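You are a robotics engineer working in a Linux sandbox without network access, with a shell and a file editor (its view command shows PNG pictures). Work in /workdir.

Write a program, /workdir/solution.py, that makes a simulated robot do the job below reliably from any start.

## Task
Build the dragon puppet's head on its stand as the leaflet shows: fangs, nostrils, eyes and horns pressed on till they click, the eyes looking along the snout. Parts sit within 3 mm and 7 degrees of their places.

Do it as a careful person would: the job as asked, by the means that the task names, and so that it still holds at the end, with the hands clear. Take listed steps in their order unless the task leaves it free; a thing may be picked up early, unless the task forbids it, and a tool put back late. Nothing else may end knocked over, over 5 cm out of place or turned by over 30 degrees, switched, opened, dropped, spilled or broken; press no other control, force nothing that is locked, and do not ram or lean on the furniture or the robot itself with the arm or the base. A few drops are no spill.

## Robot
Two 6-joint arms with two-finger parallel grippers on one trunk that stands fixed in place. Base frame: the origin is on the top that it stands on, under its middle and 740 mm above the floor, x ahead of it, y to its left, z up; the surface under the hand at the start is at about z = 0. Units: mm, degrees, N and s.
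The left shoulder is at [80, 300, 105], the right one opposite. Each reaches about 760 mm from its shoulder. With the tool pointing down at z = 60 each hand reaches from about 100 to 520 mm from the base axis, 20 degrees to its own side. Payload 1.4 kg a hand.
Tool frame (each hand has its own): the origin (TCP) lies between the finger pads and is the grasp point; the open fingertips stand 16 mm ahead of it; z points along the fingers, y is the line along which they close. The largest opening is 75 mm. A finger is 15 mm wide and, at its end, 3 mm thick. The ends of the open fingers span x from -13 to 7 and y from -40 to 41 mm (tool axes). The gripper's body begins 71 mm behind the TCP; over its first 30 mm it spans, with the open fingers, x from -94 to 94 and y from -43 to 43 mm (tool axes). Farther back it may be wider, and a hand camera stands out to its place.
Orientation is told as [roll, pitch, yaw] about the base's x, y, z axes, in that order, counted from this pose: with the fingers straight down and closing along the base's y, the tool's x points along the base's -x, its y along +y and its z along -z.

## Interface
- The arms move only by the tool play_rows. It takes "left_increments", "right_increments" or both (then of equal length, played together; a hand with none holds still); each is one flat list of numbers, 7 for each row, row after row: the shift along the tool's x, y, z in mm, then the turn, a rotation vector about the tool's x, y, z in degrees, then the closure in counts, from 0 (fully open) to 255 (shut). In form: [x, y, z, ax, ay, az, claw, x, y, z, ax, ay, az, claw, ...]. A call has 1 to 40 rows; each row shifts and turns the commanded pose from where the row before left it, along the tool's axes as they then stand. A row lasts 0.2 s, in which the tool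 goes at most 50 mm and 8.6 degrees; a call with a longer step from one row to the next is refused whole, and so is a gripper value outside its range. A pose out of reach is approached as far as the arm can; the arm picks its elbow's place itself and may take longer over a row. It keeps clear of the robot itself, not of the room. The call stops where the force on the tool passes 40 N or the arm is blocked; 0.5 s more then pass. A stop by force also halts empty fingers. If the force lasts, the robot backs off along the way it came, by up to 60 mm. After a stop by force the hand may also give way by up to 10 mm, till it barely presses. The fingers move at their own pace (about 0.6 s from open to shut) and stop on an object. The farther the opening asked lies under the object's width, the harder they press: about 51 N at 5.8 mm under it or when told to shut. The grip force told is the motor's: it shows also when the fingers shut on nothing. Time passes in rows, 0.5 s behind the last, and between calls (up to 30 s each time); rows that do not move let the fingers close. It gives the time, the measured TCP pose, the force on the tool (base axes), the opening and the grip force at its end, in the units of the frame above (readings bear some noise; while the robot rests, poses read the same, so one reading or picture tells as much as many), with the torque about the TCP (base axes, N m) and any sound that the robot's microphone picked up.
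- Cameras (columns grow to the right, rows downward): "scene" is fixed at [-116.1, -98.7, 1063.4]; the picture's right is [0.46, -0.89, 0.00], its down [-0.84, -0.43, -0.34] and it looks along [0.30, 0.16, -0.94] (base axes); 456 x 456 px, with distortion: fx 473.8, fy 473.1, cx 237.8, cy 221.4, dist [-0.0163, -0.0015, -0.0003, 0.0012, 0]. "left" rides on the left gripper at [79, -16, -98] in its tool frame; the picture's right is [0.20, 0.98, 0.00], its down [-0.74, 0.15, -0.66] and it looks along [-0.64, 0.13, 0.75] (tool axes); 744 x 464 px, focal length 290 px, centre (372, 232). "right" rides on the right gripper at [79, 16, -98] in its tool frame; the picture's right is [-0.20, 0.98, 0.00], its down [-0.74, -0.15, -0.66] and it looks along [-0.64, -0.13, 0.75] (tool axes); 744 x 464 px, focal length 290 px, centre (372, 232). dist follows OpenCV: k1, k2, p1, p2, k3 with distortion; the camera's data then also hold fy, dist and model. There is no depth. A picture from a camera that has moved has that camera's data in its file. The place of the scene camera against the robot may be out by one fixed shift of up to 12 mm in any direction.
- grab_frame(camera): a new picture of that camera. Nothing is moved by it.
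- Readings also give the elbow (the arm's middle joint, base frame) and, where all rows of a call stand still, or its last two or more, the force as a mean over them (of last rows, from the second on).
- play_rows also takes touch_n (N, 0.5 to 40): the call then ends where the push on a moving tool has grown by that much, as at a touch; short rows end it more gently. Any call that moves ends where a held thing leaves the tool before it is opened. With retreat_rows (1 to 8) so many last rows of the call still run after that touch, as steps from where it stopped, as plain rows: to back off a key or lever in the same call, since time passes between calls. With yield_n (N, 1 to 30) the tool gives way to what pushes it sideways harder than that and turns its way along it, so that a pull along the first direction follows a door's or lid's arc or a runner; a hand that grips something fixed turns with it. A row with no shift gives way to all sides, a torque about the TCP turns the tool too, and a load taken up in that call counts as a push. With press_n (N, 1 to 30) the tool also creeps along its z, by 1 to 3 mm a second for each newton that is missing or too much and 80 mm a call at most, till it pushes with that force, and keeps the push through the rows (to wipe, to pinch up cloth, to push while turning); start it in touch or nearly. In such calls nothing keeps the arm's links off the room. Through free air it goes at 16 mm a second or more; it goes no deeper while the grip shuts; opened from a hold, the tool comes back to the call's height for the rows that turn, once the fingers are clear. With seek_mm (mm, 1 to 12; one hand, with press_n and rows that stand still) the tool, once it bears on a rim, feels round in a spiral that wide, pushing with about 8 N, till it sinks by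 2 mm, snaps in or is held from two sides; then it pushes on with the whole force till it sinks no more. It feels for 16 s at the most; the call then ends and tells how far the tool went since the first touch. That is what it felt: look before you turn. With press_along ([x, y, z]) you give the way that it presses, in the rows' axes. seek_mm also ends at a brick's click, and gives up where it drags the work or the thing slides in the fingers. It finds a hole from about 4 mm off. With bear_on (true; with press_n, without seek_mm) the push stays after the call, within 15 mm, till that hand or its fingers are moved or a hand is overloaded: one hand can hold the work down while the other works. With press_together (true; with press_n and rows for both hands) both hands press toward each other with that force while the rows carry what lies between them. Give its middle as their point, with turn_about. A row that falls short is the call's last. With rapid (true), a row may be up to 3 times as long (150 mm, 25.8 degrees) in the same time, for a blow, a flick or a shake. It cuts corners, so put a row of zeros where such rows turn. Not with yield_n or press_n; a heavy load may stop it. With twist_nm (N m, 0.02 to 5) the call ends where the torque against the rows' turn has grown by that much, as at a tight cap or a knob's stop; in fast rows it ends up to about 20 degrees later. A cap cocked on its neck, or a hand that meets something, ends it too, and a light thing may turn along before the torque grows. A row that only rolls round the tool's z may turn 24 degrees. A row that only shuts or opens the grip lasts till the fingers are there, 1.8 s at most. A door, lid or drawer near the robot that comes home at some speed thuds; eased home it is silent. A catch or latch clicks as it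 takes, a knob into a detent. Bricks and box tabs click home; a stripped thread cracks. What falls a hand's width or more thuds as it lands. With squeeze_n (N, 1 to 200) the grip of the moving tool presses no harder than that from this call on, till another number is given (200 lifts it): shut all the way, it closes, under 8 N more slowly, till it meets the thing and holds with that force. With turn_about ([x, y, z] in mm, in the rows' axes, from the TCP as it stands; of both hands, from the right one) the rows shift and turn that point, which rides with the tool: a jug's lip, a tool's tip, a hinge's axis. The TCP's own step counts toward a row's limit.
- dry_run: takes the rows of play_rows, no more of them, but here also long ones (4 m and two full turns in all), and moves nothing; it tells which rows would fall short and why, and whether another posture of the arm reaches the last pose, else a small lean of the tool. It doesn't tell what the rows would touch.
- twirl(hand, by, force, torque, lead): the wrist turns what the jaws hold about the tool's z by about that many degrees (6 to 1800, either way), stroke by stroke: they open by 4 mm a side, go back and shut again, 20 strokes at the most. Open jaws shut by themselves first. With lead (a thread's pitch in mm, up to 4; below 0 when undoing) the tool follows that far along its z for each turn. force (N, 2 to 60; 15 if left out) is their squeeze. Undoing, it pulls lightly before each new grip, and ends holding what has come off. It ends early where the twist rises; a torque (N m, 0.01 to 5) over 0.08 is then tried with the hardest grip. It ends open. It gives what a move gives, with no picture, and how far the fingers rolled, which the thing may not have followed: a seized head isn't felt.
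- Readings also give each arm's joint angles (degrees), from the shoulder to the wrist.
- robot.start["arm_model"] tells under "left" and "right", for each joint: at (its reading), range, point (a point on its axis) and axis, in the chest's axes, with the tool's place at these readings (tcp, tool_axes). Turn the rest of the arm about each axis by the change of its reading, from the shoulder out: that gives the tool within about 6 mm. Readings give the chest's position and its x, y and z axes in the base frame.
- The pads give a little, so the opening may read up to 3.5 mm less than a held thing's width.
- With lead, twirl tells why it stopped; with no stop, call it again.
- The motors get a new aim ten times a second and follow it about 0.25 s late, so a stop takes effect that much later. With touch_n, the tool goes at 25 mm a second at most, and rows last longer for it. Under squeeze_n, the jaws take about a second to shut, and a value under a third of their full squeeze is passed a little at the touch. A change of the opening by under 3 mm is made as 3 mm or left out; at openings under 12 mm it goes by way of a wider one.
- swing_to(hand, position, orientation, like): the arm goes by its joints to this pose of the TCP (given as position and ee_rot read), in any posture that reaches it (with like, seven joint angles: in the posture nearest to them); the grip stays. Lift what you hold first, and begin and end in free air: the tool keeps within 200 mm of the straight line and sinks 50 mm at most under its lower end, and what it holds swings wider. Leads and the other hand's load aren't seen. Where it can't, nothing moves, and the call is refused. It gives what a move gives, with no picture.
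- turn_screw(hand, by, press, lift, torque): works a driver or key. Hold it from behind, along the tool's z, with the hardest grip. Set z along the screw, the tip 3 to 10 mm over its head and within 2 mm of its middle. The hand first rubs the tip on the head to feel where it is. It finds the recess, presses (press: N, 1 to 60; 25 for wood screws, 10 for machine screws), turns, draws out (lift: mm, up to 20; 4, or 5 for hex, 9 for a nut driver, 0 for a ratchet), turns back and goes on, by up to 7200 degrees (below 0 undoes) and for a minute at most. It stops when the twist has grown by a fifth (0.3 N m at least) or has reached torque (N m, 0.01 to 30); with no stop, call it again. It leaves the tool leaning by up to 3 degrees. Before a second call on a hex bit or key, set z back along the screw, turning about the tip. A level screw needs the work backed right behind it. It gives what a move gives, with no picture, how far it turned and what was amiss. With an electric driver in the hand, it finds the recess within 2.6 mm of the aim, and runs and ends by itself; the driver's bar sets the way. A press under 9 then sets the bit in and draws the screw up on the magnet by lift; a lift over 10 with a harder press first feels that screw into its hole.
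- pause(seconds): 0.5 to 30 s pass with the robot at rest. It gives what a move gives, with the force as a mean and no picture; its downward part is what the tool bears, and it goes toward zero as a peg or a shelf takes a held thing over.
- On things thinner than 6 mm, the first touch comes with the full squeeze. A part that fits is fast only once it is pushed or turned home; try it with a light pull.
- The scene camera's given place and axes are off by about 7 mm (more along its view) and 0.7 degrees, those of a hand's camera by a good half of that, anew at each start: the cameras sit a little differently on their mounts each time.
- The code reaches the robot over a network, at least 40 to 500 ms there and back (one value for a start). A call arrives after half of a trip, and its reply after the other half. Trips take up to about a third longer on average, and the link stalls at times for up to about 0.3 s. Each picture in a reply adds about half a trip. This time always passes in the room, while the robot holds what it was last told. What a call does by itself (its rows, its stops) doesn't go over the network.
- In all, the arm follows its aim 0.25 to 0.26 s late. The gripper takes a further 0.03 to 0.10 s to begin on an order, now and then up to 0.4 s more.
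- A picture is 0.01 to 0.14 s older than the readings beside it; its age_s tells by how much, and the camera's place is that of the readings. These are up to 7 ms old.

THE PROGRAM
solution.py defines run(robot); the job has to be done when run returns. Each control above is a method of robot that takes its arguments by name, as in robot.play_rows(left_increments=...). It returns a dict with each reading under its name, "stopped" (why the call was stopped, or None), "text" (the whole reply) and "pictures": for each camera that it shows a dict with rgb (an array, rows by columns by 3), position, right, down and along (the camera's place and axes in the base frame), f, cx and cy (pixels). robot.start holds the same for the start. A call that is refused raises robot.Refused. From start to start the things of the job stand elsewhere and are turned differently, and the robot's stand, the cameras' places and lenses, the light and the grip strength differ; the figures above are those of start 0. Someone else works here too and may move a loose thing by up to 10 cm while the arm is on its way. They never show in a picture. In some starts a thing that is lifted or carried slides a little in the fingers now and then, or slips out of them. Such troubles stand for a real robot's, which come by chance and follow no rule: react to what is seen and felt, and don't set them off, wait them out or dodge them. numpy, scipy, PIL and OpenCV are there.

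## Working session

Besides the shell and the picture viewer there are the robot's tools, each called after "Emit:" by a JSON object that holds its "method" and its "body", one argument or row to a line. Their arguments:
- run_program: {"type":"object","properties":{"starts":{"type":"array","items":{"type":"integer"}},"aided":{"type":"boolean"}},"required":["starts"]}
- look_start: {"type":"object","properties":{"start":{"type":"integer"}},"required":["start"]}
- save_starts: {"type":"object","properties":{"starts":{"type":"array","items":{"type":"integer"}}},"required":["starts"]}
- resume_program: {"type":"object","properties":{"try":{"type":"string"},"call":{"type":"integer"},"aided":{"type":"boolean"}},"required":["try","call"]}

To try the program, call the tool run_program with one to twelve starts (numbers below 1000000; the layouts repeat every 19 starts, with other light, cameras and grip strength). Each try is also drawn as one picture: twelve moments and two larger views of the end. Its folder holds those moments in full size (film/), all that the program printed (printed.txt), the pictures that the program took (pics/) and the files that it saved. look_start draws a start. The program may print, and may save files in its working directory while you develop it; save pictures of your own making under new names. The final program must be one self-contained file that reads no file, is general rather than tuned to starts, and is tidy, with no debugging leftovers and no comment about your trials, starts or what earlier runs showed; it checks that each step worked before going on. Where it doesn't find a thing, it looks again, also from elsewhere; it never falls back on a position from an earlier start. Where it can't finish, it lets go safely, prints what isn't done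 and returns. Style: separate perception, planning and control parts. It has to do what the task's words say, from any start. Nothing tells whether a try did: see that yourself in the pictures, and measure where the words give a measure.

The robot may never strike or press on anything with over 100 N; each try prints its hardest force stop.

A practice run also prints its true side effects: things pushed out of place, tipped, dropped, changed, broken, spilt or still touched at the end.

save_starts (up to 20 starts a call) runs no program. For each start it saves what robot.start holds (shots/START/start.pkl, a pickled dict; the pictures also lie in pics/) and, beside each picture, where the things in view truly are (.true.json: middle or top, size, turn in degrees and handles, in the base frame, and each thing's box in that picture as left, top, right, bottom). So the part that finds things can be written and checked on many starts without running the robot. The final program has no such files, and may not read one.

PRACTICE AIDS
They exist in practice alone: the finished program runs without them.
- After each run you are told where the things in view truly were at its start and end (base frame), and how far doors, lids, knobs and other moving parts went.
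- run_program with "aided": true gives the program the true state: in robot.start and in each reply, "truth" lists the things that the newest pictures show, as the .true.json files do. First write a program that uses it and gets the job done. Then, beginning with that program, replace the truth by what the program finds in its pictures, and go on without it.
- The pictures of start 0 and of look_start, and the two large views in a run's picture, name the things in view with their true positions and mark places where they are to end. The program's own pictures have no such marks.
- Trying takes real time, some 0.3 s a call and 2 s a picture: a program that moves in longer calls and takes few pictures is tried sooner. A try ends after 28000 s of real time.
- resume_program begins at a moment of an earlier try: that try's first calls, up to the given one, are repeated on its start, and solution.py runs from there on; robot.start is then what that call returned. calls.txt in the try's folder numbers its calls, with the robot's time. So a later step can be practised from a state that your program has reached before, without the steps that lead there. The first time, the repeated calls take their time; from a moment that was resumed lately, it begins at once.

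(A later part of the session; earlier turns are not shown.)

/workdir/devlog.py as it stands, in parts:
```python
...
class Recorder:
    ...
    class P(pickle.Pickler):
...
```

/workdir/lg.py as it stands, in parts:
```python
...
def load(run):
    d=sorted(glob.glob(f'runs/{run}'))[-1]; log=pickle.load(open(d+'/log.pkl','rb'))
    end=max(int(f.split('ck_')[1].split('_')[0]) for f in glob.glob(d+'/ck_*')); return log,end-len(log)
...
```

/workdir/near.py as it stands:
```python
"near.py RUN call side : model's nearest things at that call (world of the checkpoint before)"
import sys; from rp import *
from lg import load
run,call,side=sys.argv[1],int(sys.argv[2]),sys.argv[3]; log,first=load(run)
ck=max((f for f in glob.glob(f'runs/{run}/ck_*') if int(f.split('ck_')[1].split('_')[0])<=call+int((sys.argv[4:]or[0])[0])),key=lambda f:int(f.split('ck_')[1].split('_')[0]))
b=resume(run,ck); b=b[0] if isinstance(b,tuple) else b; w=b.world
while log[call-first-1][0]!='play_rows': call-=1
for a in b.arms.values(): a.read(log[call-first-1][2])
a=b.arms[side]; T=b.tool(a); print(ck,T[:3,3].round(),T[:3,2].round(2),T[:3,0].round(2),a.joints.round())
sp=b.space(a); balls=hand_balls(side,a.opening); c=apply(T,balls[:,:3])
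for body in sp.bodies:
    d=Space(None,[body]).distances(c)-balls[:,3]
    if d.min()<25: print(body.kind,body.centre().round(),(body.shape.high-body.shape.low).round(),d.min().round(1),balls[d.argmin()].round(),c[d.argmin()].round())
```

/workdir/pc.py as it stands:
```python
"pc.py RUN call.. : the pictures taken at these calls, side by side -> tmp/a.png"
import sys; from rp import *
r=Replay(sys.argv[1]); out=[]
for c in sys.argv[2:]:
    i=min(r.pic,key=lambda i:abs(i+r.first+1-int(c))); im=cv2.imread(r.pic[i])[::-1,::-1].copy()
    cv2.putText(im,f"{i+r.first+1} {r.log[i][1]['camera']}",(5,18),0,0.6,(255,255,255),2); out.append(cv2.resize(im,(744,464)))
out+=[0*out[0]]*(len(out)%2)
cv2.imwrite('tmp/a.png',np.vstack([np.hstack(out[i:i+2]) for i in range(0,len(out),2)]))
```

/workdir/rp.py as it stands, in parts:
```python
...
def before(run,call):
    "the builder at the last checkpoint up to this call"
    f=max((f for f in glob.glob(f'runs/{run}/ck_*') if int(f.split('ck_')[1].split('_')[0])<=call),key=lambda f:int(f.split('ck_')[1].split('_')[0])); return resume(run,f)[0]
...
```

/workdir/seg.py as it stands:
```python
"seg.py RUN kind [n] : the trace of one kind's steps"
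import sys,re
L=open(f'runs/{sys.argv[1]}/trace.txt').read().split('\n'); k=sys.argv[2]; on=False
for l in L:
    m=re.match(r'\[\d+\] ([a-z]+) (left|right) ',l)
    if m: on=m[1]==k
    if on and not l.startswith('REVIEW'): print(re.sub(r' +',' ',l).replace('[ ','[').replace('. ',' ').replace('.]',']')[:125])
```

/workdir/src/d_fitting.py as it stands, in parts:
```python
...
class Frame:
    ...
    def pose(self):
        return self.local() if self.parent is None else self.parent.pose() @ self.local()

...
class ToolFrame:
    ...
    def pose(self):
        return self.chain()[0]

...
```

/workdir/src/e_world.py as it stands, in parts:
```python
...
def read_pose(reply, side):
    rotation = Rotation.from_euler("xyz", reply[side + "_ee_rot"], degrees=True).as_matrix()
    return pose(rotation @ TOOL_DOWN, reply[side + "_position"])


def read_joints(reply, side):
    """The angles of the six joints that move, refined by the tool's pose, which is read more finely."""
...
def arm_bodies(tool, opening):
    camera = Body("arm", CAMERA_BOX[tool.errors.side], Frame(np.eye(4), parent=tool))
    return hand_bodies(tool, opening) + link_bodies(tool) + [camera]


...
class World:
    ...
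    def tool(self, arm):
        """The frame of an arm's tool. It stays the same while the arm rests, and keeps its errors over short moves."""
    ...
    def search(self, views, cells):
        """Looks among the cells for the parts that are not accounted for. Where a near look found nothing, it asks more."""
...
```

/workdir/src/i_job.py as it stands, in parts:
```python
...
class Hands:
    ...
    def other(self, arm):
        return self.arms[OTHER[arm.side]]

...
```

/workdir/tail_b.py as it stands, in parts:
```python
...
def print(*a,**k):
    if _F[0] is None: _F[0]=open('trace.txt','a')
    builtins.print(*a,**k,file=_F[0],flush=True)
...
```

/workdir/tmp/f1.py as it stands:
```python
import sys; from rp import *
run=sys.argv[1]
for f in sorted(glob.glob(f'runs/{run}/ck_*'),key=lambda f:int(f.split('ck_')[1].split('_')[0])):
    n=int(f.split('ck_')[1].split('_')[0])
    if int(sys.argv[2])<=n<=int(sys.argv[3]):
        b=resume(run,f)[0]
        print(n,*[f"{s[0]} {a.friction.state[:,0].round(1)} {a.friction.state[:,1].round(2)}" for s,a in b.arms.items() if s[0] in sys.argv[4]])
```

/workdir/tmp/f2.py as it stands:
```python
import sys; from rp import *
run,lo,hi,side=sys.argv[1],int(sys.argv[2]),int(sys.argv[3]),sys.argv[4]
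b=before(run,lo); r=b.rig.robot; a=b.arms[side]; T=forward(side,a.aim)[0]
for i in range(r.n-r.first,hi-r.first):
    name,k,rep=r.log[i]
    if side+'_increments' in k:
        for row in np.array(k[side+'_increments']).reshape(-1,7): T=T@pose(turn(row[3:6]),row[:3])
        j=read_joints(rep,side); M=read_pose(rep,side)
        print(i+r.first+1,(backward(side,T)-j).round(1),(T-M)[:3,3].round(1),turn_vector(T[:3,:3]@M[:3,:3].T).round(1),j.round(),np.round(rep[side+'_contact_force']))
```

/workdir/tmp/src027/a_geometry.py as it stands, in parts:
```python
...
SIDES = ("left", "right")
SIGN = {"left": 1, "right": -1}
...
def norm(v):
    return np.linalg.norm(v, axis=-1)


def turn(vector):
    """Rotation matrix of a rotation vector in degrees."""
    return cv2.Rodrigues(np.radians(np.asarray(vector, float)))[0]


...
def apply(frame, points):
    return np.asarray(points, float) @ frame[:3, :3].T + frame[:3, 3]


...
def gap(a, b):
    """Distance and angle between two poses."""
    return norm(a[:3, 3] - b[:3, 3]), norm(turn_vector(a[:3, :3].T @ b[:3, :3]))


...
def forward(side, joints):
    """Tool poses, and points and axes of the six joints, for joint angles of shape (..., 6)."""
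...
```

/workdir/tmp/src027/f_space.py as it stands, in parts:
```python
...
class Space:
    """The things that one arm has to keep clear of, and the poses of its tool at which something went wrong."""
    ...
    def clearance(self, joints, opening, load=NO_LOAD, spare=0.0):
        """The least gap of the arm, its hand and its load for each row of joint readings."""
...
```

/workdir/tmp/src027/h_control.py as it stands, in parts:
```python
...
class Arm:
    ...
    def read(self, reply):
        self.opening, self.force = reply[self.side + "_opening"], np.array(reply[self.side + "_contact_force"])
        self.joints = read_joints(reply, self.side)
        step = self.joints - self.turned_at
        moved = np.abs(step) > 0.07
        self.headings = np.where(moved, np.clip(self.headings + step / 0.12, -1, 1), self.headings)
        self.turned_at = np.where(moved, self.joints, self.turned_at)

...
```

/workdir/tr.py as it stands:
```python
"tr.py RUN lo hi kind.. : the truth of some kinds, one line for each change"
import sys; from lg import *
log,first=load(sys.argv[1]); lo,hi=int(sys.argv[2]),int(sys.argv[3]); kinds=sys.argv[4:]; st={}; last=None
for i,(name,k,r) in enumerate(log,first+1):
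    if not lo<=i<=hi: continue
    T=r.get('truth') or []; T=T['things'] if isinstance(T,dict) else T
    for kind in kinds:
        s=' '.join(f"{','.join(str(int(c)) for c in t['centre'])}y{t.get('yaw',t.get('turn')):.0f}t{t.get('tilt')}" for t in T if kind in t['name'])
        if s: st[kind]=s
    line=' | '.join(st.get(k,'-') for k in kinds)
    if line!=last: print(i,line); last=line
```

```bash
cd /workdir && python3 lg.py 027_start21 428 437; python3 near.py 027_start21 433 left 30; echo; python3 lg.py 027_start25 331 340; echo; python3 lg.py 027_start23 1127 1136; echo;  python3 lg.py 027_start25 745 755; echo; python3 lg.py 027_start28 506 526
```

```text
428 l 3 0mm [210.3 490.3  50.5] o 17.7 F [-0.  1. -1.]   
429 l 40 184mm [186.4 448.2  98.6] o 17.7 F [-2.  1. -0.]   
430 l 8 50mm [186.2 450.6  49.8] o 17.7 F [ 0. -1.  0.]   
431 pic l
432 l 11 19mm [185.1 449.8  33.9] o 17.7 F [ 0. -1.  0.]   
433 l 4 3mm [186.5 449.3  33.6] o 17.7 F [1. 1. 0.]   
434 pic l
435 l 8 14mm [186.4 449.4  26.9] o 17.6 F [-1. -2.  7.]   
436 l 4 13mm [186.1 448.5  32.5] o 17.7 F [-0.  0. -0.]   
437 l 3 0mm [186.1 448.5  32.5] o 17.7 F [0. 1. 1.]   
runs/027_start21/ck_457_s5.bin [194. 438.  30.] [-0.  0. -1.] [-0.5  0.9  0. ] [-36. -17. 140.  55.  91. -95.]
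table [300.   0. -50.] [1400. 2400.  100.] 14.8 [-4.  9. 15.  0.] [203. 439.  15.]
mat [356. 190.   4.] [299. 859.   9.] 6.5 [-4.  9. 15.  0.] [203. 439.  15.]
fang [194. 438.   6.] [12. 12. 18.] 6.3 [-4.  9. 15.  0.] [203. 439.  15.]

331 l 3 0mm [211.5 438.5  57.5] o 22.8 F [-1. -0.  1.]   
332 l 25 134mm [185.1 422.1  48.9] o 22.8 F [ 0. -0.  1.]   
333 pic l
334 l 10 19mm [185.1 423.1  30.5] o 22.8 F [0. 0. 1.]   
335 l 5 3mm [186.7 421.6  31.4] o 22.8 F [ 1.  1. -1.]   
336 pic l
337 l 8 15mm [185.3 421.1  25.1] o 22.6 F [-1. -1.  7.]   
338 l 4 13mm [184.3 420.1  29. ] o 22.8 F [ 1.  0. -0.]   
339 l 3 0mm [184.3 420.1  29.1] o 22.8 F [ 1. -0. -1.]   
340 l 13 28mm [183.  421.2  56.8] o 22.8 F [ 0.  0. -1.]   

1127 r 3 0mm [363.3 -78.   43.4] o 22.1 F [1. 0. 0.]   
1128 r 40 218mm [ 384.1 -170.6   59. ] o 22.1 F [ 0. -1.  1.]   
1129 r 3 5mm [ 382.7 -170.7   52.8] o 22.1 F [0. 0. 1.]   
1130 pic r
1131 r 11 25mm [ 383.7 -163.6   41.3] o 22.1 F [ 1. -1.  0.]   
1132 r 6 6mm [ 382.8 -161.7   41.3] o 22.1 F [ 0.  1. -0.]   
1133 r 4 3mm [ 383.3 -161.4   40. ] o 22.1 F [-1.  1. -0.]   
1134 r 4 3mm [ 382.9 -161.    40.7] o 22.1 F [-1.  0. -0.]   
1135 pic r
1136 r 9 16mm [ 386.7 -158.    38.2] o 22.1 F [-1. -1.  3.]   

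745 r 3 0mm [ 226.4 -266.7   41.7] o 30.0 F [ 0. -0.  0.]   
746 r 20 81mm [ 184.6 -248.6   96. ] o 30.0 F [ 1. -0.  0.]   
747 pic r
748 r 26 67mm [ 183.4 -245.6   31. ] o 30.0 F [-2. -0.  0.]   
749 r 4 5mm [ 186.5 -245.6   33.2] o 30.0 F [ 0. -0. -0.]   
750 pic r
751 r 9 14mm [ 186.6 -245.6   25.5] o 29.8 F [-2. -1.  7.]   
752 r 4 11mm [ 185.7 -246.    28.4] o 30.0 F [ 1. -0. -1.]   
753 r 3 0mm [ 185.7 -246.    28.4] o 30.0 F [ 0. -0. -1.]   
754 r 13 28mm [ 185.8 -247.    55.9] o 30.0 F [ 1.  0. -0.]   
755 r 21 131mm [ 236.6 -225.5   76.8] o 30.0 F [ 1. -0.  1.]   

506 pic l
507 l 3 0mm [369.4 339.5  71. ] o 70.1 F [-0. -0. -0.]   
508 l 40 574mm [436.7 337.1 114.7] o 70.1 F [-6. -1. -2.]   
509 l 11 37mm [438.9 338.5  75.3] o 70.1 F [ 1. -1.  0.]   
510 pic l
511 l 11 22mm [439.5 331.4  62.4] o 70.1 F [1. 1. 0.]   
512 pic l
513 l 8 16mm [440.1 326.4  51.2] o 70.1 F [-1.  0.  0.]   
514 l 4 5mm [439.6 326.7  54.2] o 70.1 F [-0.  1. -1.]   
515 l 5 2mm [440.7 326.5  53.7] o 70.1 F [ 0.  0. -1.]   
516 l 5 2mm [440.2 326.7  53.5] o 70.1 F [1. 0. 0.]   
517 pic l
518 l 3 0mm [440.2 326.4  53.5] o 55.5 F [ 0. -0.  0.]   
519 l 11 24mm [438.4 326.7  68.2] o 55.5 F [-1. -0. -2.]   
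520 pic l
521 l 28 462mm [375.5  54.2 145.6] o 55.5 F [-6.  3. -4.]   
522 l 5 21mm [380.9  70.3 145.4] o 55.5 F [ 1. -1. -1.]   
523 pic l
524 l 5 20mm [374.7  53.8 145. ] o 55.5 F [-1.  1. -3.]   
525 pic l
526 r 18 467mm [357.2 -85.3 143.4] o 0.0 F [ 0.  0. -0.]   
```

```bash
cd /workdir && sed -n '/nostril left seat/,/eye /p' runs/027_start28/trace.txt | sed 's/  */ /g' | cut -c1-130 | grep -v REVIEW | head -60
```

```text
[662] nostril left seat 2.7 lean 30 29 w 15.8 29.8 at [191. -82. 1.] to [387. 206. 124.]
[679] found [0.48 0.57] [-0.1 -0.4 0.2 -0.7 0.2 0.6]
[688] aligned [ 0.1 -0.6 9.4] [-0.2 0. 0.1] F [ 1. -1. -1.] 
[689] lowered [-0.2 -0.3 0.2] [-0.1 0.1 -0.1] F [1. 0. 2.] 
[691] inserted [-0. -0.1 1.4] [-0.2 -0.3 0. ] F [1. 0. 2.] 
[703] pressed [-1.7 -0.7 1.5] [ 0.7 -0.2 -0.5] F [-0. 1. 0.] ['snap']
 r14@162.5 l7@140.1 l13@138.6 l1@140.3 r2@165.9
CHECK nostril 0.41 [ 2.5 1.2 0.1 0.4 -0.3 -0.3] 1.0 [ 0. -0.2 -0.6 -0.8 0.2 0.2]
[715] nostril left seat 4.0 lean 46 46 w 15.8 29.8 at [ 357. -246. 10.] to [363. 206. 124.]
[739] found [0.58 0.47] [ 0.2 -0.3 -0.2 -0.3 0.1 -0.6]
[750] aligned [-0. -0.2 10.2] [-0.2 0.1 0.2] F [-1. -0. 0.] 
[753] wiggled [ 0.5 0.2 17.6] [-0.6 0.2 0.3] F [-0. 0. -1.] 
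[754] lowered [-0.3 0.5 11. ] [-0.6 0.1 0.3] F [0. 0. 0.] 
[756] found [0.51 0.28] [ 0.2 0.2 -0.3 -0.1 -0.1 -0.3]
[780] aligned [ 0.8 -0.3 10.9] [-0.2 0.1 0.4] F [-1. 0. -0.] 
[783] wiggled [ 1.8 -0.4 19.3] [-0.2 -0.2 0.6] F [-1. 2. 0.] 
[784] lowered [ 0.9 -0.5 11.2] [-0.3 0.1 0.5] F [1. 0. 1.] 
[786] found [0.51 0.25] [ 0.3 0.3 -0.4 -0.2 -0. -0.6]
[792] aligned [ 0.5 -0.3 23.5] [-1. 0. -0.] F [-1. -0. -1.] 
[795] wiggled [ 0.4 1.4 19.1] [ 0.4 -0. -0.2] F [-1. 0. 1.] 
[796] lowered [ 0.9 1. 10.9] [ 0.2 -0.3 -0.1] F [ 0. -0. 0.] 
[798] found [0.5 0.41] [ 0.4 0. -0.5 -0.2 -0. -0.7]
nostril: the nostril does not go in
[800] nostril left seat 0.9 lean 46 47 w 15.8 29.8 at [364. 211. 158.] to [364. 206. 123.]
[805] found [0.69 0.5 ] [ 0.1 0.2 -0.1 -0.1 0. -0.7]
[829] aligned [-0.1 -2.7 19. ] [ 0. -0.1 -0. ] F [ 1. 0. -1.] 
[832] wiggled [-0.2 0.6 11.8] [-0.3 0.2 -0.1] F [-0. 0. 0.] 
[833] lowered [-0.1 -1.3 7.2] [-0.4 0.2 -0. ] F [1. 0. 1.] 
[835] found [0.55 0.44] [ 0. 0.3 -0.1 -0.1 0.2 -0.5]
[860] aligned [ 1. -2.4 18.9] [-0.1 -0.1 0.3] F [1. 1. 1.] 
[863] wiggled [-0.3 1. 11.9] [-0.1 0.1 -0.1] F [-0. 1. -1.] 
[864] lowered [-0. -0.4 6.1] [-0.2 0.1 0. ] F [0. 0. 2.] 
[866] found [0.56 0.47] [ 0.2 0.3 -0.3 -0. 0.2 -0.5]
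[891] aligned [-0.6 -0.9 18.3] [-0. -0.1 0. ] F [ 1. 0. -0.] 
[894] wiggled [ 0.7 -0.7 10.7] [-0.3 -0.1 0.4] F [0. 0. 0.] 
[895] lowered [-0.5 -0.7 6.3] [-0.4 0.2 -0.1] F [ 1. -0. 1.] 
[897] found [0.65 0.5 ] [-0.1 0.3 0.1 -0.1 0.1 -0.4]
nostril: the nostril does not go in
[899] nostril left ground 4.6 lean 48 47 w 15.8 29.8 at [366. 205. 158.] to [310. 440. 9.]
[915] nostril left seat 3.6 lean 8 9 w 15.8 29.8 at [303. 434. 10.] to [362. 207. 123.]
[939] found [0.63 0.73] [-0.1 -0.4 -0.1 0.6 0.3 -1.1]
nostril: a pose is out of the left arm's reach
[944] nostril left seat 3.4 lean 59 7 w 15.8 29.8 at [252. 557. 381.] to [363. 207. 124.]
[948] found [0.6 0.74] [ 0.3 0. -0.1 -0.1 0.3 0.1]
[952] aligned [ 0.1 -0.5 9.1] [-0.2 0.2 0.1] F [ 1. -0. 0.] 
[953] lowered [ 0.3 -0.3 0.1] [-0.1 0.1 0.2] F [1. 0. 2.] 
[955] inserted [-0.4 -0.8 1.1] [-0.1 -0.7 0.3] F [1. 0. 2.] 
[968] pressed [-0.1 -1. 1.7] [-0.3 -1.1 0.1] F [ 0. -0. -1.] ['snap']
 r13@161.8 l7@146.0 l12@145.4 l17@143.7 l1@145.9 r3@167.1
CHECK nostril 0.7 [-0.9 -0.3 -0.2 0.2 0.2 0.8] 1.0 [ 0.1 -0.4 -0.5 -1. -0. 0.5]
[979] eye right ground 3.1 lean 2 2 w 23.8 37.8 at [ 355. -133. 9.] to [ 300. -201. 9.]
```

```bash
cd /workdir && python3 seg.py 027_start21 horn | cut -c1-150 | grep -v JUMP | head -70; tail -12 runs/027_start21/printed.txt | cut -c1-200
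```

```text
[1361] horn left seat 3.1 lean 21 77 w 16.0 30.0 at [173 -8 10] to [395 147 142]
[1386] found [0.56 0.35] [-0.1 0.2 0.6 -0.3 -0.2 -2.4]
[1392] aligned [0.4 0.6 8.6] [-0.2 0 -0.2] F [-1 -0 -1] 
[1393] lowered [-0.7 -1.2 0.9] [-0.3 0.6 0.1] F [-0 0 2] 
[1395] inserted [-0.7 0.2 0.3] [-0.2 1.3 0.1] F [-0 0 2] 
CHECK horn 0.5 [1.2 0.6 -0.6 0.3 -0.2 0.2] 1.0 [-0.1 0.2 -1 -0 -1 -0.1]
[1399] horn left seat 1.0 lean 15 15 w 16.0 30.0 at [395 148 143] to [395 148 143]
[1419] pressed [0.2 -0.2 -0.7] [1.1 -0.2 -0.1] F [-1 0 0] ['snap']
 l6@164.3 l11@162.8 l1@164.3
CHECK horn 0.55 [0.1 1 0.3 0.4 -0.6 -0.3] 1.1 [0.1 -0.1 -0.6 -0.1 -0.7 -0.1]
[1430] NUDGE horn right [390 -162 16] [-11 30 0]
horn: the horn is not where it was
[1466] SWEPT 7
 missing {}
[1473] NUDGE horn left [390 -162 15] [-25 21 0]
horn: the horn is not where it was
[1510] SWEPT 7
 missing {}
[1517] NUDGE horn right [390 -162 16] [-16 28 0]
horn: the horn is not where it was
[1554] SWEPT 7
 missing {}
[1561] NUDGE horn right [390 -162 16] [-21 25 0]
[1582] NUDGE horn right [385 -160 16] [-16 28 0]
[1602] horn right seat 2.6 lean 15 89 w 16.0 25.0 at [370 -130 19] to [361 148 142]
[1627] found [0.31 0.67] [-0.1 0.6 -0.2 1.5 0.1 -2.2]
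[1645] aligned [-0 0.3 8.6] [-0.1 0.1 0.1] F [0 0 0] 
[1646] lowered [0.4 0.2 1.2] [-0.1 -0.8 -0.1] F [-0 -1 1] 
[1648] inserted [0 0.1 1.9] [0 -0.6 -0.1] F [-0 -1 1] 
CHECK horn 0.71 [0.1 0.3 0.1 -0 0.2 0.8] 0.9 [0.6 0 -0.8 0.4 -1.2 -0.4]
[1652] horn left seat 3.1 lean 21 21 w 16.0 30.0 at [361 148 143] to [361 148 142]
[1675] pressed [-0.5 0.2 -0.3] [0 0 0.1] F [1 -1 0] ['snap']
 l7@163.9 l12@162.7 l17@162.0 l20@159.8 l1@164.6
CHECK horn 0.38 [0.5 0.5 0 0.2 -0.2 -0 ] 0.5 [0.2 0 -0.9 -0.3 -1.2 -0.7]
ja44 to61 fa74 fa92 fa101 fa145 sk47 pi106 CREST!101 no48 no64 ey123 ey92 EAR!102 EAR!104 ho68 ho256 fr83 NoWay('no clear path') 82min
```

```bash
cd /workdir && export OMP_NUM_THREADS=1 OPENBLAS_NUM_THREADS=1; PYTHONPATH=.:$PYTHONPATH python3 tmp/f2.py 027_start28 735 785 left | cut -c1-170; PYTHONPATH=.:$PYTHONPATH python3 tmp/f1.py 027_start28 700 960 l
```

```text
736 [-0.1 -0.6  0.4 -0.2 -0.4 -0.5] [-1.2  0.7  0.7] [-0.3  0.  -0.4] [ 34. -10. 113.  50. 130.  45.] [1. 0. 1.]
740 [-0.6 -0.9  0.8 -0.7 -0.5 -0.9] [-0.6  2.7  0.1] [-0.3 -0.1 -0.3] [ 32.  -8. 113.  49. 128.  45.] [-1. -1.  0.]
741 [-0.4 -1.1  1.  -1.1 -0.5 -0.9] [-0.5  1.9  0.9] [-0.4 -0.5 -0.4] [ 32.  -9. 113.  49. 128.  44.] [-0.  1. -0.]
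742 [-0.2 -1.2  1.1 -1.  -0.3 -0.5] [-1.2  1.3  0.6] [-0.4 -0.6 -0.3] [ 32.  -9. 113.  49. 128.  44.] [ 0. -1. -0.]
743 [-0.3 -0.9  0.6 -0.3 -0.4 -0.2] [-1.2  1.4  1. ] [-0.5 -0.3 -0. ] [ 32.  -9. 114.  48. 128.  44.] [ 0. -0.  0.]
746 [-0.1 -1.1  1.  -0.8 -0.1 -0.3] [-1.4  1.4  0.6] [-0.3 -0.6 -0.1] [ 33.  -9. 114.  48. 128.  44.] [1. 0. 1.]
747 [-0.  -1.1  1.1 -0.9  0.  -0.4] [-1.6  1.4  0.4] [-0.2 -0.6 -0.2] [ 33.  -9. 114.  48. 128.  44.] [-0. -1.  1.]
748 [ 0.  -1.1  1.2 -1.   0.1 -0.4] [-1.7  1.3  0.3] [-0.1 -0.7 -0.3] [ 33.  -9. 114.  48. 128.  44.] [-1. -0.  0.]
751 [-0.2 -0.6  3.5 -3.4 -0.5 -0.8] [ -1.7   1.  -13.2] [-0.1  0.1 -0.6] [ 33.  -9. 114.  48. 128.  44.] [ 1. -0. -0.]
752 [-0.  -0.3  3.  -2.9 -0.3 -0.5] [ -1.1   0.1 -12.1] [ 0.   0.2 -0.5] [ 33.  -9. 113.  49. 129.  44.] [-1.  1. -2.]
753 [-0.  -0.3  3.  -2.8 -0.3 -0.5] [ -1.2   0.4 -12.3] [ 0.   0.2 -0.5] [ 33.  -9. 113.  49. 129.  44.] [-0.  0. -1.]
754 [-0.4 -0.3  3.3 -3.4 -0.9 -1.1] [ -1.    1.1 -14.1] [-0.1  0.5 -0.7] [ 33.  -9. 114.  48. 129.  44.] [0. 0. 0.]
757 [-0.8 -0.4  2.9 -2.9 -1.2 -0.9] [ -0.2   2.1 -12.2] [-0.5  0.6 -0.3] [ 33.  -9. 112.  50. 129.  44.] [ 1.  0. -1.]
758 [-0.4 -0.3  3.2 -3.1 -0.8 -0.7] [ -0.9   0.9 -13.9] [-0.3  0.5 -0.4] [ 32.  -9. 113.  49. 128.  44.] [-0. -1. -1.]
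759 [-0.3 -0.1  3.2 -3.3 -0.7 -0.8] [ -0.5   0.4 -14.2] [-0.2  0.4 -0.6] [ 32.  -9. 113.  49. 128.  44.] [1. 0. 1.]
760 [-0.6 -0.3  3.3 -3.1 -1.1 -0.9] [ -1.5   1.5 -14.6] [-0.3  0.7 -0.6] [ 32.  -9. 113.  49. 128.  44.] [-0. -0.  1.]
763 [-0.1 -0.2  3.  -2.8 -0.6 -0.7] [ -1.7   0.5 -13. ] [-0.1  0.5 -0.6] [ 33.  -9. 114.  48. 129.  43.] [ 1. -0.  1.]
764 [-0.2 -0.3  3.1 -3.  -0.9 -0.7] [ -1.5  -0.2 -13.3] [-0.3  0.5 -0.7] [ 33.  -9. 114.  48. 128.  44.] [-0.  0. -0.]
765 [-0.3 -0.5  3.1 -2.9 -0.5 -0.8] [ -1.5   1.7 -12.1] [-0.1  0.3 -0.4] [ 33.  -9. 114.  48. 129.  44.] [-1. -1.  1.]
766 [-0.3 -0.5  3.3 -3.4 -0.8 -0.9] [ -0.9   0.4 -12.9] [-0.4  0.2 -0.7] [ 33.  -9. 114.  49. 128.  44.] [-0.  1. -0.]
769 [-0.4 -0.2  3.2 -3.  -0.6 -0.6] [ -1.5   1.5 -14.1] [-0.1  0.5 -0.4] [ 32.  -9. 114.  48. 129.  43.] [ 0.  0. -0.]
770 [-0.4 -0.3  3.1 -3.2 -0.7 -0.8] [ -0.8   1.  -13.4] [-0.2  0.4 -0.6] [ 33.  -9. 114.  49. 128.  44.] [-1.  0. -0.]
771 [-0.5 -0.5  3.3 -3.4 -0.6 -1. ] [ -0.4   2.2 -12.6] [-0.1  0.1 -0.4] [ 32.  -9. 114.  49. 129.  44.] [ 0.  0. -2.]
772 [-0.4 -0.4  3.3 -3.4 -1.  -0.8] [ -0.7   0.6 -13.3] [-0.5  0.3 -0.6] [ 32.  -9. 114.  49. 129.  44.] [-1. -0. -0.]
775 [-0.3 -0.6  3.3 -3.3 -1.  -0.9] [ -1.7   0.4 -13.1] [-0.5  0.3 -0.8] [ 33.  -9. 114.  48. 129.  44.] [ 0. -0. -0.]
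776 [-0.3 -0.3  3.  -3.1 -0.8 -0.7] [ -0.9   0.3 -12.9] [-0.3  0.3 -0.6] [ 32.  -9. 114.  48. 128.  44.] [-0.  1. -1.]
777 [-0.3 -0.5  3.  -2.9 -0.5 -0.5] [ -1.3   1.4 -11.4] [-0.3  0.1 -0.3] [ 33.  -9. 114.  48. 129.  43.] [ 0.  0. -1.]
778 [-0.4 -0.3  3.2 -3.2 -0.8 -1. ] [ -1.    0.8 -13.4] [-0.2  0.5 -0.8] [ 32.  -9. 114.  48. 129.  44.] [-1.  0. -0.]
781 [-0.2 -0.2  5.5 -5.8 -1.  -1.4] [ -1.8  -0.1 -24.4] [-0.1  0.6 -1.2] [ 33.  -9. 114.  48. 129.  44.] [ 0.  1. -0.]
782 [-0.2 -0.3  5.4 -5.5 -1.  -1.2] [ -1.4  -0.6 -23. ] [-0.3  0.5 -1.1] [ 33.  -9. 112.  50. 129.  44.] [-1.  1. -0.]
783 [-0.2 -0.3  5.4 -5.5 -1.  -1.2] [ -1.4  -0.6 -23.1] [-0.3  0.5 -1.1] [ 33.  -9. 112.  50. 129.  44.] [-1.  2.  0.]
784 [-0.2 -0.   5.4 -5.6 -1.2 -1.3] [ -2.1  -0.4 -25. ] [-0.2  0.9 -1.3] [ 33.  -9. 114.  48. 129.  44.] [1. 0. 1.]
707 l [-0.2 -0.7  0.6 -0.3 -0.4 -0.4] [0.19 0.13 0.11 0.16 0.23 0.16]
734 l [ 0.2 -1.2  1.7 -0.8  0.1 -0.1] [0.11 0.13 0.07 0.04 0.18 0.08]
799 l [-0.4 -0.4  2.5 -2.5 -1.2 -1.4] [0.08 0.17 0.37 0.4  0.21 0.07]
898 l [-0.5  0.8  2.5 -2.5 -1.1 -1.2] [0.07 0.09 0.8  0.8  0.16 0.07]
909 l [ 0.3  2.5  2.2 -2.5  0.2 -1. ] [0.08 0.21 0.3  0.8  0.16 0.06]
934 l [ 0.3  2.5  2.4 -2.5  0.3 -0.7] [0.1  0.3  0.15 0.8  0.13 0.06]
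943 l [ 1.1  0.1 -0.4  0.3  1.   0.3] [0.07 0.13 0.13 0.1  0.1  0.1 ]
```

```bash
cd /workdir && export OMP_NUM_THREADS=1 OPENBLAS_NUM_THREADS=1; cat > tmp/f6.py <<'E'
import sys,re; from rp import *
from lg import load
def segd(a,b,c,d):
    t=np.linspace(0,1,25)[:,None]; P=a+(b-a)*t; Q=c+(d-c)*t; return norm(P[:,None]-Q).min()
def info(rep):
    ch={s:forward(s,read_joints(rep,s)) for s in SIDES}; seg={}
    for s in SIDES:
        T,p,_=ch[s]; cam=apply(T,[86,-16*SIGN[s],-109]); palm=apply(T,[-44,0,-80])
        seg[s]={'up':(p[1],p[2]),'fore':(p[2],p[3]),'wri':(p[3],p[4]),'hand':(p[4],palm),'fing':(palm,T[:3,3]),'cam':(cam,cam)}
    D=sorted((round(segd(*seg['left'][a],*seg['right'][b])),a,b) for a in seg['left'] for b in seg['right'])
    return D[:4]
def mine(run,call,rep,side):
    b=before(run,call)
    for a in b.arms.values(): a.read(rep)
    a=b.arms[side]; o=b.other(a); w=b.world
    return Space(w.errors[side],arm_bodies(w.tool(o),o.opening)).clearance(a.joints,a.opening)[0]
ev=[('027_start19',569,'right'),('027_start19',593,'right'),('027_start28',751,'left'),('027_start28',781,'left'),('027_start28',831,'left')]
for run in sorted(glob.glob('runs/027_*')):
    log,first=load(run[5:])
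    for i,(name,k,rep) in enumerate(log,first+1):
        m=name=='play_rows' and re.search(r'(left|right) hand out of reach.*other arm',rep['text'])
        if m and not(ev and ev[-1][0]==run[5:] and i-ev[-1][1]<3): ev.append((run[5:],i,m[1]))
for run,call,side in ev:
    log,first=load(run); rep=log[call-first-1][2]
    print(run[4:],call,side[0],round(mine(run,call,rep,side)),info(rep),rep['left_opening'],rep['right_opening'])
E
PYTHONPATH=.:$PYTHONPATH python3 tmp/f6.py | cut -c1-190; grep -rl dry_run --include=*.py . | head
```

```text
start19 569 r 22 [(105, 'cam', 'wri'), (111, 'cam', 'hand'), (112, 'cam', 'fore'), (120, 'fing', 'fing')] 70.4 14.3
start19 593 r 25 [(104, 'cam', 'wri'), (107, 'cam', 'fore'), (113, 'cam', 'hand'), (124, 'fing', 'cam')] 70.4 14.3
start28 751 l 10 [(77, 'fing', 'fing'), (77, 'hand', 'fing'), (128, 'wri', 'fing'), (134, 'hand', 'hand')] 14.3 0.0
start28 781 l 11 [(77, 'fing', 'fing'), (77, 'hand', 'fing'), (128, 'wri', 'fing'), (133, 'hand', 'hand')] 14.3 0.0
start28 831 l 30 [(81, 'fing', 'fing'), (90, 'hand', 'fing'), (150, 'fing', 'hand'), (150, 'hand', 'hand')] 14.3 0.0
start26 348 r 30 [(74, 'up', 'fing'), (134, 'up', 'hand'), (144, 'up', 'cam'), (180, 'up', 'wri')] 26.5 0.0
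start26 438 r 23 [(75, 'up', 'fing'), (156, 'up', 'hand'), (201, 'up', 'cam'), (237, 'up', 'wri')] 26.5 0.0
start26 481 r 19 [(82, 'up', 'fing'), (113, 'fore', 'fing'), (117, 'up', 'hand'), (118, 'fore', 'hand')] 26.5 0.0
start26 646 r 18 [(69, 'up', 'fing'), (124, 'up', 'hand'), (187, 'up', 'cam'), (189, 'up', 'wri')] 26.5 26.0
start26 727 r 24 [(83, 'up', 'fing'), (158, 'up', 'cam'), (167, 'up', 'hand'), (232, 'fore', 'cam')] 26.5 26.0
./tail_x.py
./runs/020_start0/solution.py
./runs/021_start0/solution.py
```

```bash
cd /workdir && cat tail_x.py | head -40; tail -12 runs/021_start0/printed.txt | cut -c1-500
```

```text
@guarded
def run(b,extra):
    arm=b.arms['left']; out=[]
    rng=np.random.default_rng(1)
    while len(out)<260:
        g=rng.uniform([-100,-88,24,-88,10,-118],[100,90,175,88,170,118])
        if len(out)%2: g[0]=rng.uniform(20,100); 
        qs=arm.joints+(g-arm.joints)*np.linspace(0,1,41)[:,None]
        T=forward('left',qs)[0]
        if T[:,2,3].min()<10: continue
        if np.abs(backward('left',T)-qs).max()>1: continue
        steps=np.linalg.inv(T[:-1])@T[1:]
        rows=np.c_[steps[:,:3,3],turn_vector(steps),np.zeros(40)]
        try: r=b.rig.robot.dry_run(left_increments=rows.ravel().tolist())
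        except b.rig.robot.Refused as e: continue
        out.append((qs,r['text']))
    pickle.dump(out,open('dry.pkl','wb'))
    for q,t in out[:6]: print(q[-1],t[:200])
[ 65.54 -15.16 106.99 -83.15 130.56   9.  ] every row is in reach
[ 36.28  52.34  69.78  -8.18  31.45 -22.87] every row is in reach
[-47.54  45.56  66.34  -2.61 166.92 108.95] every row is in reach
[ 29.27   8.34  65.81 -59.73 165.19   3.79] every row is in reach
[ 24.7   50.25 116.56  73.44  16.33   6.75] every row is in reach
[ 82.97   2.94 137.71 -61.97 141.14  43.26] every row is in reach
cpu 1 calls 309
```

```bash
cd /workdir && python3 - <<'E'
import pickle,collections,re
out=pickle.load(open('runs/021_start0/dry.pkl','rb'))
C=collections.Counter(re.sub(r'-?\d+(\.\d+)?','N',t)[:300] for q,t in out)
for k,v in C.most_common(6): print(v,k)
E
python3 seg.py 027_start21 horn | head -0; python3 lg.py 027_start21 1430 1462 | cut -c1-100; python3 tr.py 027_start21 1420 1600 horn | cut -c1-160 | head -30
```

```text
220 every row is in reach
3 left hand would fall short: row N, N, N, N, N, N, N, N, N, N, N, N (row N: the arm would meet the robot's body; short by N mm and N degrees; no clear posture reaches the last pose from here)
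2 left hand would fall short: row N, N, N, N, N, N, N, N, N, N, N, N, N, N, N (row N: the arm would meet the robot's body; short by N mm and N degrees; no clear posture reaches the last pose from here)
2 left hand would fall short: row N, N, N, N, N (row N: the arm would meet the other arm; short by N mm and N degrees; no clear posture reaches the last pose from here)
2 left hand would fall short: row N, N (row N: the arm would meet the robot's body; short by N mm and N degrees; no clear posture reaches the last pose from here)
2 left hand would fall short: row N (row N: the arm would meet the other arm; short by N mm and N degrees; no clear posture reaches the last pose from here)
1430 pic r
1431 r 3 0mm [ 358.8 -198.2   58.7] o 0.0 F [ 0. -1.  0.]   
1432 r 39 359mm [ 379.7 -182.2   53.4] o 0.0 F [0. 0. 1.]   
1433 pic r
1434 r 11 22mm [ 379.3 -177.8   32.1] o 0.0 F [ 0. -1.  1.]   
1435 r 6 2mm [ 378.8 -176.9   31. ] o 0.0 F [-0. -0.  0.]   
1436 r 5 4mm [ 379.  -176.6   32.8] o 0.0 F [1. 1. 0.]   
1437 r 4 4mm [ 380.1 -178.    30.5] o 0.0 F [-1.  0. -0.]   
1438 pic r
1439 r 6 9mm [ 380.6 -174.3   25.8] o 0.0 F [0. 0. 0.]   
1440 r 5 3mm [ 380.5 -175.8   24.7] o 0.0 F [ 0.  0. -1.]   
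1441 r 5 4mm [ 379.6 -174.9   25.2] o 0.0 F [ 1. -0. -1.]   
1442 r 4 2mm [ 380.5 -175.7   25.2] o 0.0 F [-0. -0.  0.]   
1443 r 25 33mm [ 372.3 -143.9   28.3] o 0.0 F [-0. -1.  0.]   
1444 r 13 35mm [ 375.  -147.2   55. ] o 0.0 F [ 0. -0. -1.]   
1445 r 25 115mm [368.1 -98.7  53. ] o 0.0 F [-0. -1.  0.]   
1446 pic r
1447 r 29 126mm [365.4 -86.3  47.6] o 0.0 F [-0. -0.  0.]   
1448 pic r
1449 r 34 529mm [375.4 -99.7 104.4] o 0.0 F [ 0.  1. -1.]   
1450 pic r
1451 r 17 401mm [ 343.9 -349.2  377.4] o 0.0 F [ 0. -0.  0.]   
1452 l 26 730mm [331.3 -54.2 153.1] o 29.8 F [ 1. -0. -1.]   
1453 pic l
1454 l 16 30mm [328.6 -72.5 135. ] o 29.8 F [ 1. -1.  0.]   
1455 pic l
1456 l 33 757mm [243.2 517.1 376.1] o 29.8 F [ 0. -0.  1.]   
1457 r 14 313mm [ 347.9 -155.7  146.6] o 0.0 F [ 1. -1.  0.]   
1458 pic r
1459 r 13 113mm [ 240.7 -148.5  115.5] o 0.0 F [0. 0. 0.]   
1460 pic r
1461 r 15 74mm [ 296.8 -189.8  109.5] o 0.0 F [-0. -0.  1.]   
1462 pic r
1420 388,152,168y-162t0 382,-157,15y-39t98
1443 388,152,168y-162t0 383,-156,17y-11t90
1444 388,152,168y-162t0 383,-157,15y-38t98
1503 388,152,168y-162t0
1505 388,152,168y-162t0 383,-157,15y-38t98
1554 388,152,168y-162t0
1557 388,152,168y-162t0 383,-157,15y-38t98
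1572 388,152,168y-162t0 378,-155,15y-170t98
1582 388,152,168y-162t0
1598 388,152,168y-162t0 364,-151,15y174t98Exception ignored on flushing sys.stdout:
BrokenPipeError: [Errno 32] Broken pipe
```

```bash
cd /workdir && export OMP_NUM_THREADS=1 OPENBLAS_NUM_THREADS=1; python3 pc.py 027_start21 1433 1458 1460 1462
```

```text
(no output)
```

View /workdir/tmp/a.png

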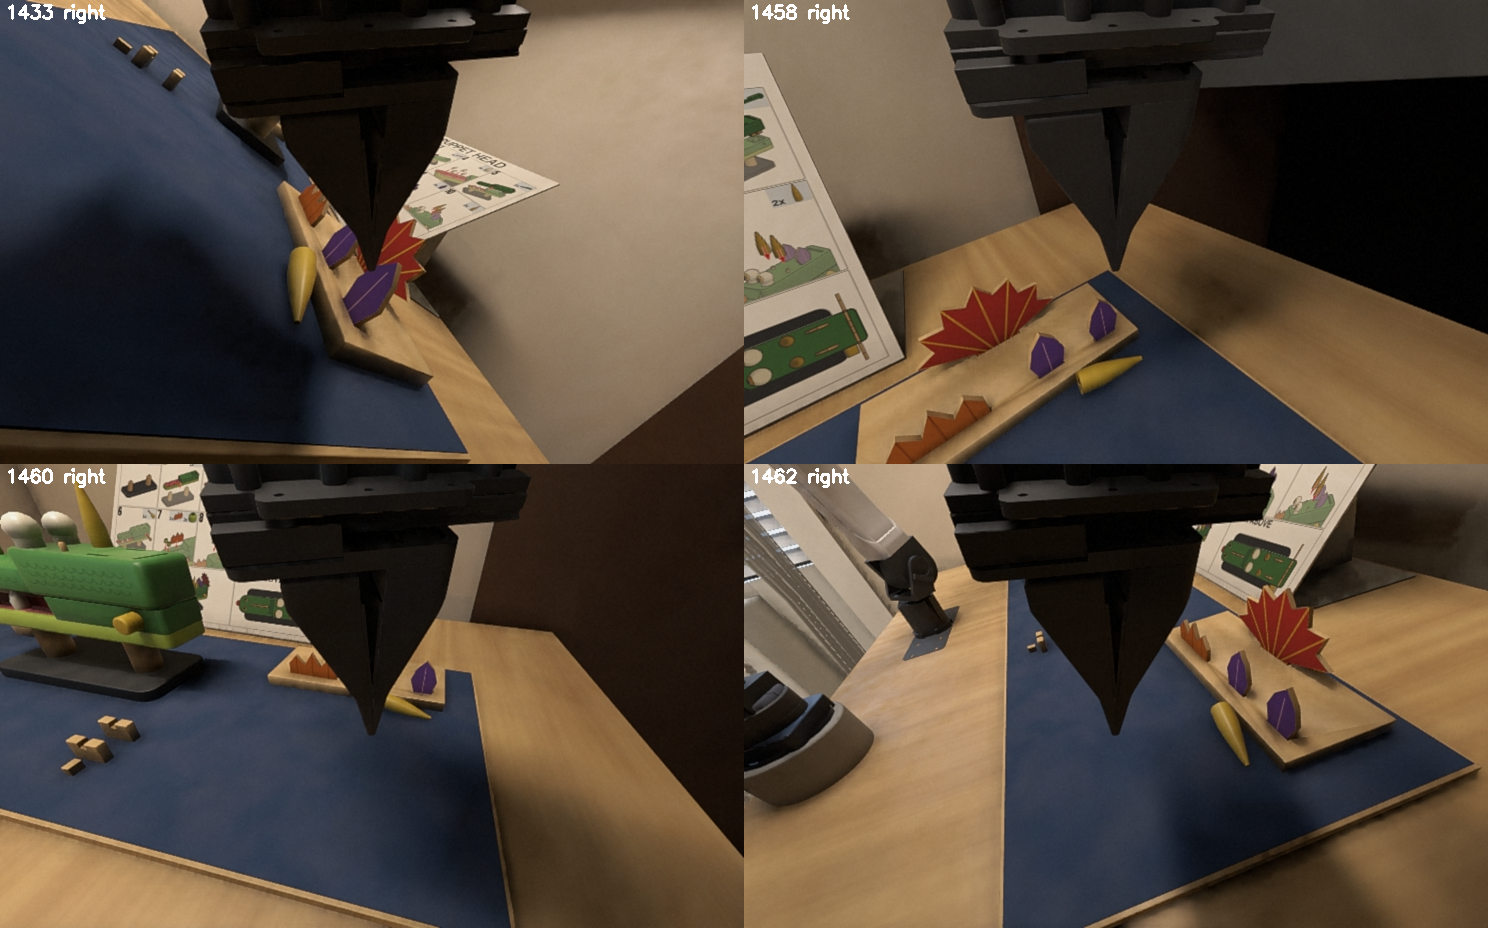

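```bash
cd /workdir && export OMP_NUM_THREADS=1 OPENBLAS_NUM_THREADS=1; cat > tmp/f7.py <<'E'
import sys,re; from rp import *
from lg import load
D=[]
for n in (22,23,30,33,37,25,21):
    log,first=load(f'027_start{n}'); last={}
    for i,(name,k,r) in enumerate(log,first+1):
        T=r.get('truth') or []; T=T['things'] if isinstance(T,dict) else T
        for t in T:
            if re.search('frill|skull|jaw|crest',t['name']): last[t['name'].split()[-1]]=(*t['centre'],t.get('yaw'),t.get('tilt'))
    print(n,last)
    for s in SIDES:
        T=None
        for i,(name,k,rep) in enumerate(log,first+1):
            if name!='play_rows': continue
            M=read_pose(rep,s)
            if T is None: T=M
            elif s+'_increments' in k:
                rows=np.array(k[s+'_increments']).reshape(-1,7)
                for row in rows: T=T@pose(turn(row[3:6]),row[:3])
                if rep['stopped'] or 'out of reach' in rep['text']: T=M; continue
                if np.linalg.norm(rows[:,:3],axis=1).sum()>200 and not rows[-1,:6].round(3).any(): D.append(gap(T,M))
print(np.percentile(D,[50,90,99,100],axis=0).round(1),len(D))
E
PYTHONPATH=.:$PYTHONPATH python3 tmp/f7.py | cut -c1-250; python3 - <<'E'
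import json,glob
t=json.load(open(sorted(glob.glob('/workdir/shots/0/pics/*scene*.true.json'))[0]))
t=t['things'] if isinstance(t,dict) else t
print([x for x in t if 'frill' in x['name']])
E
```

```text
22 {'jaw': (370.0, 87.0, 83.0, -90.0, 0), 'skull': (370.0, 91.0, 117.0, -90.0, 0), 'crest': (370.0, 153.0, 133.0, -90.0, 0), 'frill': (372.0, -17.0, 168.0, -180.0, 5)}
23 {'jaw': (370.0, 187.0, 83.0, -90.0, 0), 'skull': (372.0, 191.0, 117.0, -91.0, 0), 'crest': (373.0, 252.0, 133.0, 89.0, 0), 'frill': (369.0, 80.0, 168.0, 179.0, 0)}
30 {'jaw': (374.0, 86.0, 83.0, -88.0, 0), 'skull': (374.0, 90.0, 117.0, -88.0, 0), 'crest': (372.0, 152.0, 133.0, 92.0, 0), 'frill': (379.0, -20.0, 168.0, -178.0, 0)}
33 {'jaw': (370.0, -13.0, 83.0, -90.0, 0), 'skull': (370.0, -9.0, 117.0, -90.0, 0), 'crest': (369.0, 53.0, 133.0, -90.0, 0), 'frill': (369.0, -120.0, 168.0, -180.0, 0)}
37 {'jaw': (370.0, 87.0, 83.0, -90.0, 0), 'skull': (370.0, 91.0, 117.0, -90.0, 0), 'crest': (370.0, 152.0, 133.0, -90.0, 0), 'frill': (369.0, -20.0, 168.0, -180.0, 0)}
25 {'jaw': (370.0, 87.0, 83.0, -90.0, 0), 'skull': (370.0, 91.0, 117.0, -90.0, 0), 'crest': (370.0, 153.0, 133.0, -90.0, 0), 'frill': (371.0, -22.0, 168.0, -180.0, 5)}
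21 {'jaw': (370.0, 187.0, 83.0, -90.0, 0), 'skull': (372.0, 191.0, 117.0, -90.0, 0), 'crest': (410.0, -45.0, 31.0, -90.0, 0), 'frill': (371.0, 81.0, 168.0, 0.0, 2)}
[[ 3.2  0.5]
 [ 6.1  0.8]
 [ 8.9  1.1]
 [12.1  1.7]] 1022
[{'name': 'red neck frill', 'centre': [465.0, -195.0, 48.0], 'size': [113.0, 4.0, 72.0], 'yaw': -90.0, 'tilt': 0, 'foot_top_z': [12.0, 84.0], 'box': [362, 163, 408, 187]}]
```

```bash
cd /workdir && for r in 22 25 21 37 23; do echo == $r; python3 seg.py 027_start$r frill | cut -c1-150 | grep -v JUMP | tail -9; done; python3 tr.py 027_start22 1200 2000 frill 2>&1| tail -12; python3 tr.py 027_start25 1200 2000 frill 2>&1| tail -8
```

```text
== 22
CHECK fang 0.0 [0 0 0 0 0 0] 0.0 [1 0 0.5 -0 0.2 -0.2]
CHECK fang 0.19 [-0 0.1 -0 -0 0.4 -0.2] 0.4 [0 0.2 0.2 0.1 0.4 0.1]
CHECK fang 0.0 [0 0 0 0 0 0] 0.0 [0.7 -0.2 0.5 0.3 0.3 -0.1]
CHECK fang 0.33 [-0.2 0 0 0 0.2 -0.1] 0.3 [0.3 -0.1 0.6 0.8 0.7 0.2]
CHECK pin 0.73 [-0.8 -0.2 -0.7 0.2 0.6 -0.7] 1.5 [0.8 0.4 0.4 -0.1 0.2 -0.1]
CHECK frill 0.47 [0.1 4.5 0 1.6 -0.7 -0.4] 4.4 [-1 -0.5 0.2 -1 0.8 0.2]
CHECK frill 0.24 [0.1 3.8 0.1 0.9 -0 0.2] 3.1 [-1.1 -0.1 0.2 -1.4 0.8 -0.8]
cpu 291 calls 1337

== 25
CHECK fang 0.0 [0 0 0 0 0 0] 0.0 [0.8 -0.1 0.5 0.3 -0 0.2]
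CHECK fang 0.32 [0.2 0 -0.1 0.9 -0 1.4] 1.7 [-0.3 -0.2 0.4 0.1 -0.6 -0.2]
CHECK fang 0.0 [0 0 0 0 0 0] 0.0 [0.9 -0.2 0.5 0.3 -0.3 -0.2]
CHECK fang 0.39 [0.6 0.5 0.3 0.6 0.1 0.7] 1.0 [0.2 -0.1 0.3 0.4 -0.3 0.2]
CHECK pin 0.76 [-0.1 0.2 -0.8 0.1 1 -0.2] 1.2 [0.9 -0.2 0.5 0.3 -0.6 -0.6]
CHECK frill 0.69 [0.1 -4.5 -0.3 -2.7 0.2 -0.4] 5.4 [-1 0 -0.1 -0.4 0.6 0.4]
CHECK frill 0.34 [-0.1 -4.6 0.3 -3.3 0.6 0.2] 6.0 [-0.9 -0 -0.1 -1.2 0.7 0 ]
cpu 282 calls 1345

== 21
 path = [start] + find_path(space, *ends, opening, load, room) + [goal]
 ~~~~~~~~~^^^^^^^^^^^^^^^^^^^^^^^^^^^^^^^^^^^
 File "solution.py", line 1857, in find_path
 raise NoWay("no clear path")
<run_path>.NoWay: no clear path

taken
cpu 388 calls 1762

== 37
[1172] aligned [-0 -0.3 11.5] [0.1 0 0.4] F [2 0 0] 
[1174] lowered [0.1 0.2 -0.1] [-0.2 0.4 0.1] F [1 1 2] 
[1176] inserted [0.6 0 0.6] [0.2 0.8 -0.1] F [1 1 2] 
CHECK frill 0.68 [-0.5 -0.5 0.2 0 0.5 0.3] 1.0 [-0.2 -0 -0.2 -0.8 -0.4 -0.6]
[1195] SWEPT 6
FINAL fang41 fang42 fang48 fang54 pin77 crest74 nostril62 nostril60 eye47 eye41 ear78 ear53 horn53 horn52 frill67
CHECK pin 0.72 [-0.1 0 -0.2 -0.4 0.7 -0.7] 1.1 [0.2 -0.2 0.1 0 -0.9 0 ]
cpu 254 calls 1196

== 23
FINAL fang0 fang0 fang56 fang50 pin40 crest78 nostril65 nostril62 eye44 eye34 ear55 ear70 horn54 horn60 frill22
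CHECK fang 0.0 [0 0 0 0 0 0] 0.0 [-0.2 -0.1 0.2 -0.2 0 -0.1]
CHECK fang 0.28 [0.2 0.1 -0 1.2 0.3 1.6] 2.0 [-0.6 -0.1 0 -0.5 -0.3 -0.3]
CHECK fang 0.0 [0 0 0 0 0 0] 0.0 [-0.1 0.1 0.2 -0.1 0.1 -0.1]
CHECK fang 0.12 [-0.1 -0.2 -0 -0.2 -0.7 0.4] 0.9 [0.2 0 0.1 -0.4 -0.3 -0.1]
CHECK pin 0.69 [-0.2 0 -0.2 0.6 2 -0 ] 2.2 [0.1 0.2 0.1 0 0.1 -0.5]
CHECK frill 0.46 [0 -0.1 -0.1 -0.7 0.2 -0.4] 0.9 [-0.3 -0.2 -1.1 -1.3 -1.8 0.1]
cpu 307 calls 1433

1200 465,-195,48y-90t0
1287 463,-195,68y-90t0
1289 370,-21,187y-180t2
1291 369,-21,187y-180t2
1293 370,-19,181y-179t1
1294 370,-19,181y-180t0
1295 371,-20,182y-180t0
1296 371,-19,182y-180t0
1299 372,-20,170y-180t0
1300 372,-20,168y-179t0
1303 372,-17,168y-180t5
1295 371,-19,180y-180t1
1298 370,-20,180y-180t0
1299 371,-19,182y-180t1
1300 370,-20,182y-180t0
1301 370,-20,181y-180t0
1304 370,-19,170y-180t0
1305 370,-20,168y-180t1
1308 371,-22,168y-180t5
```

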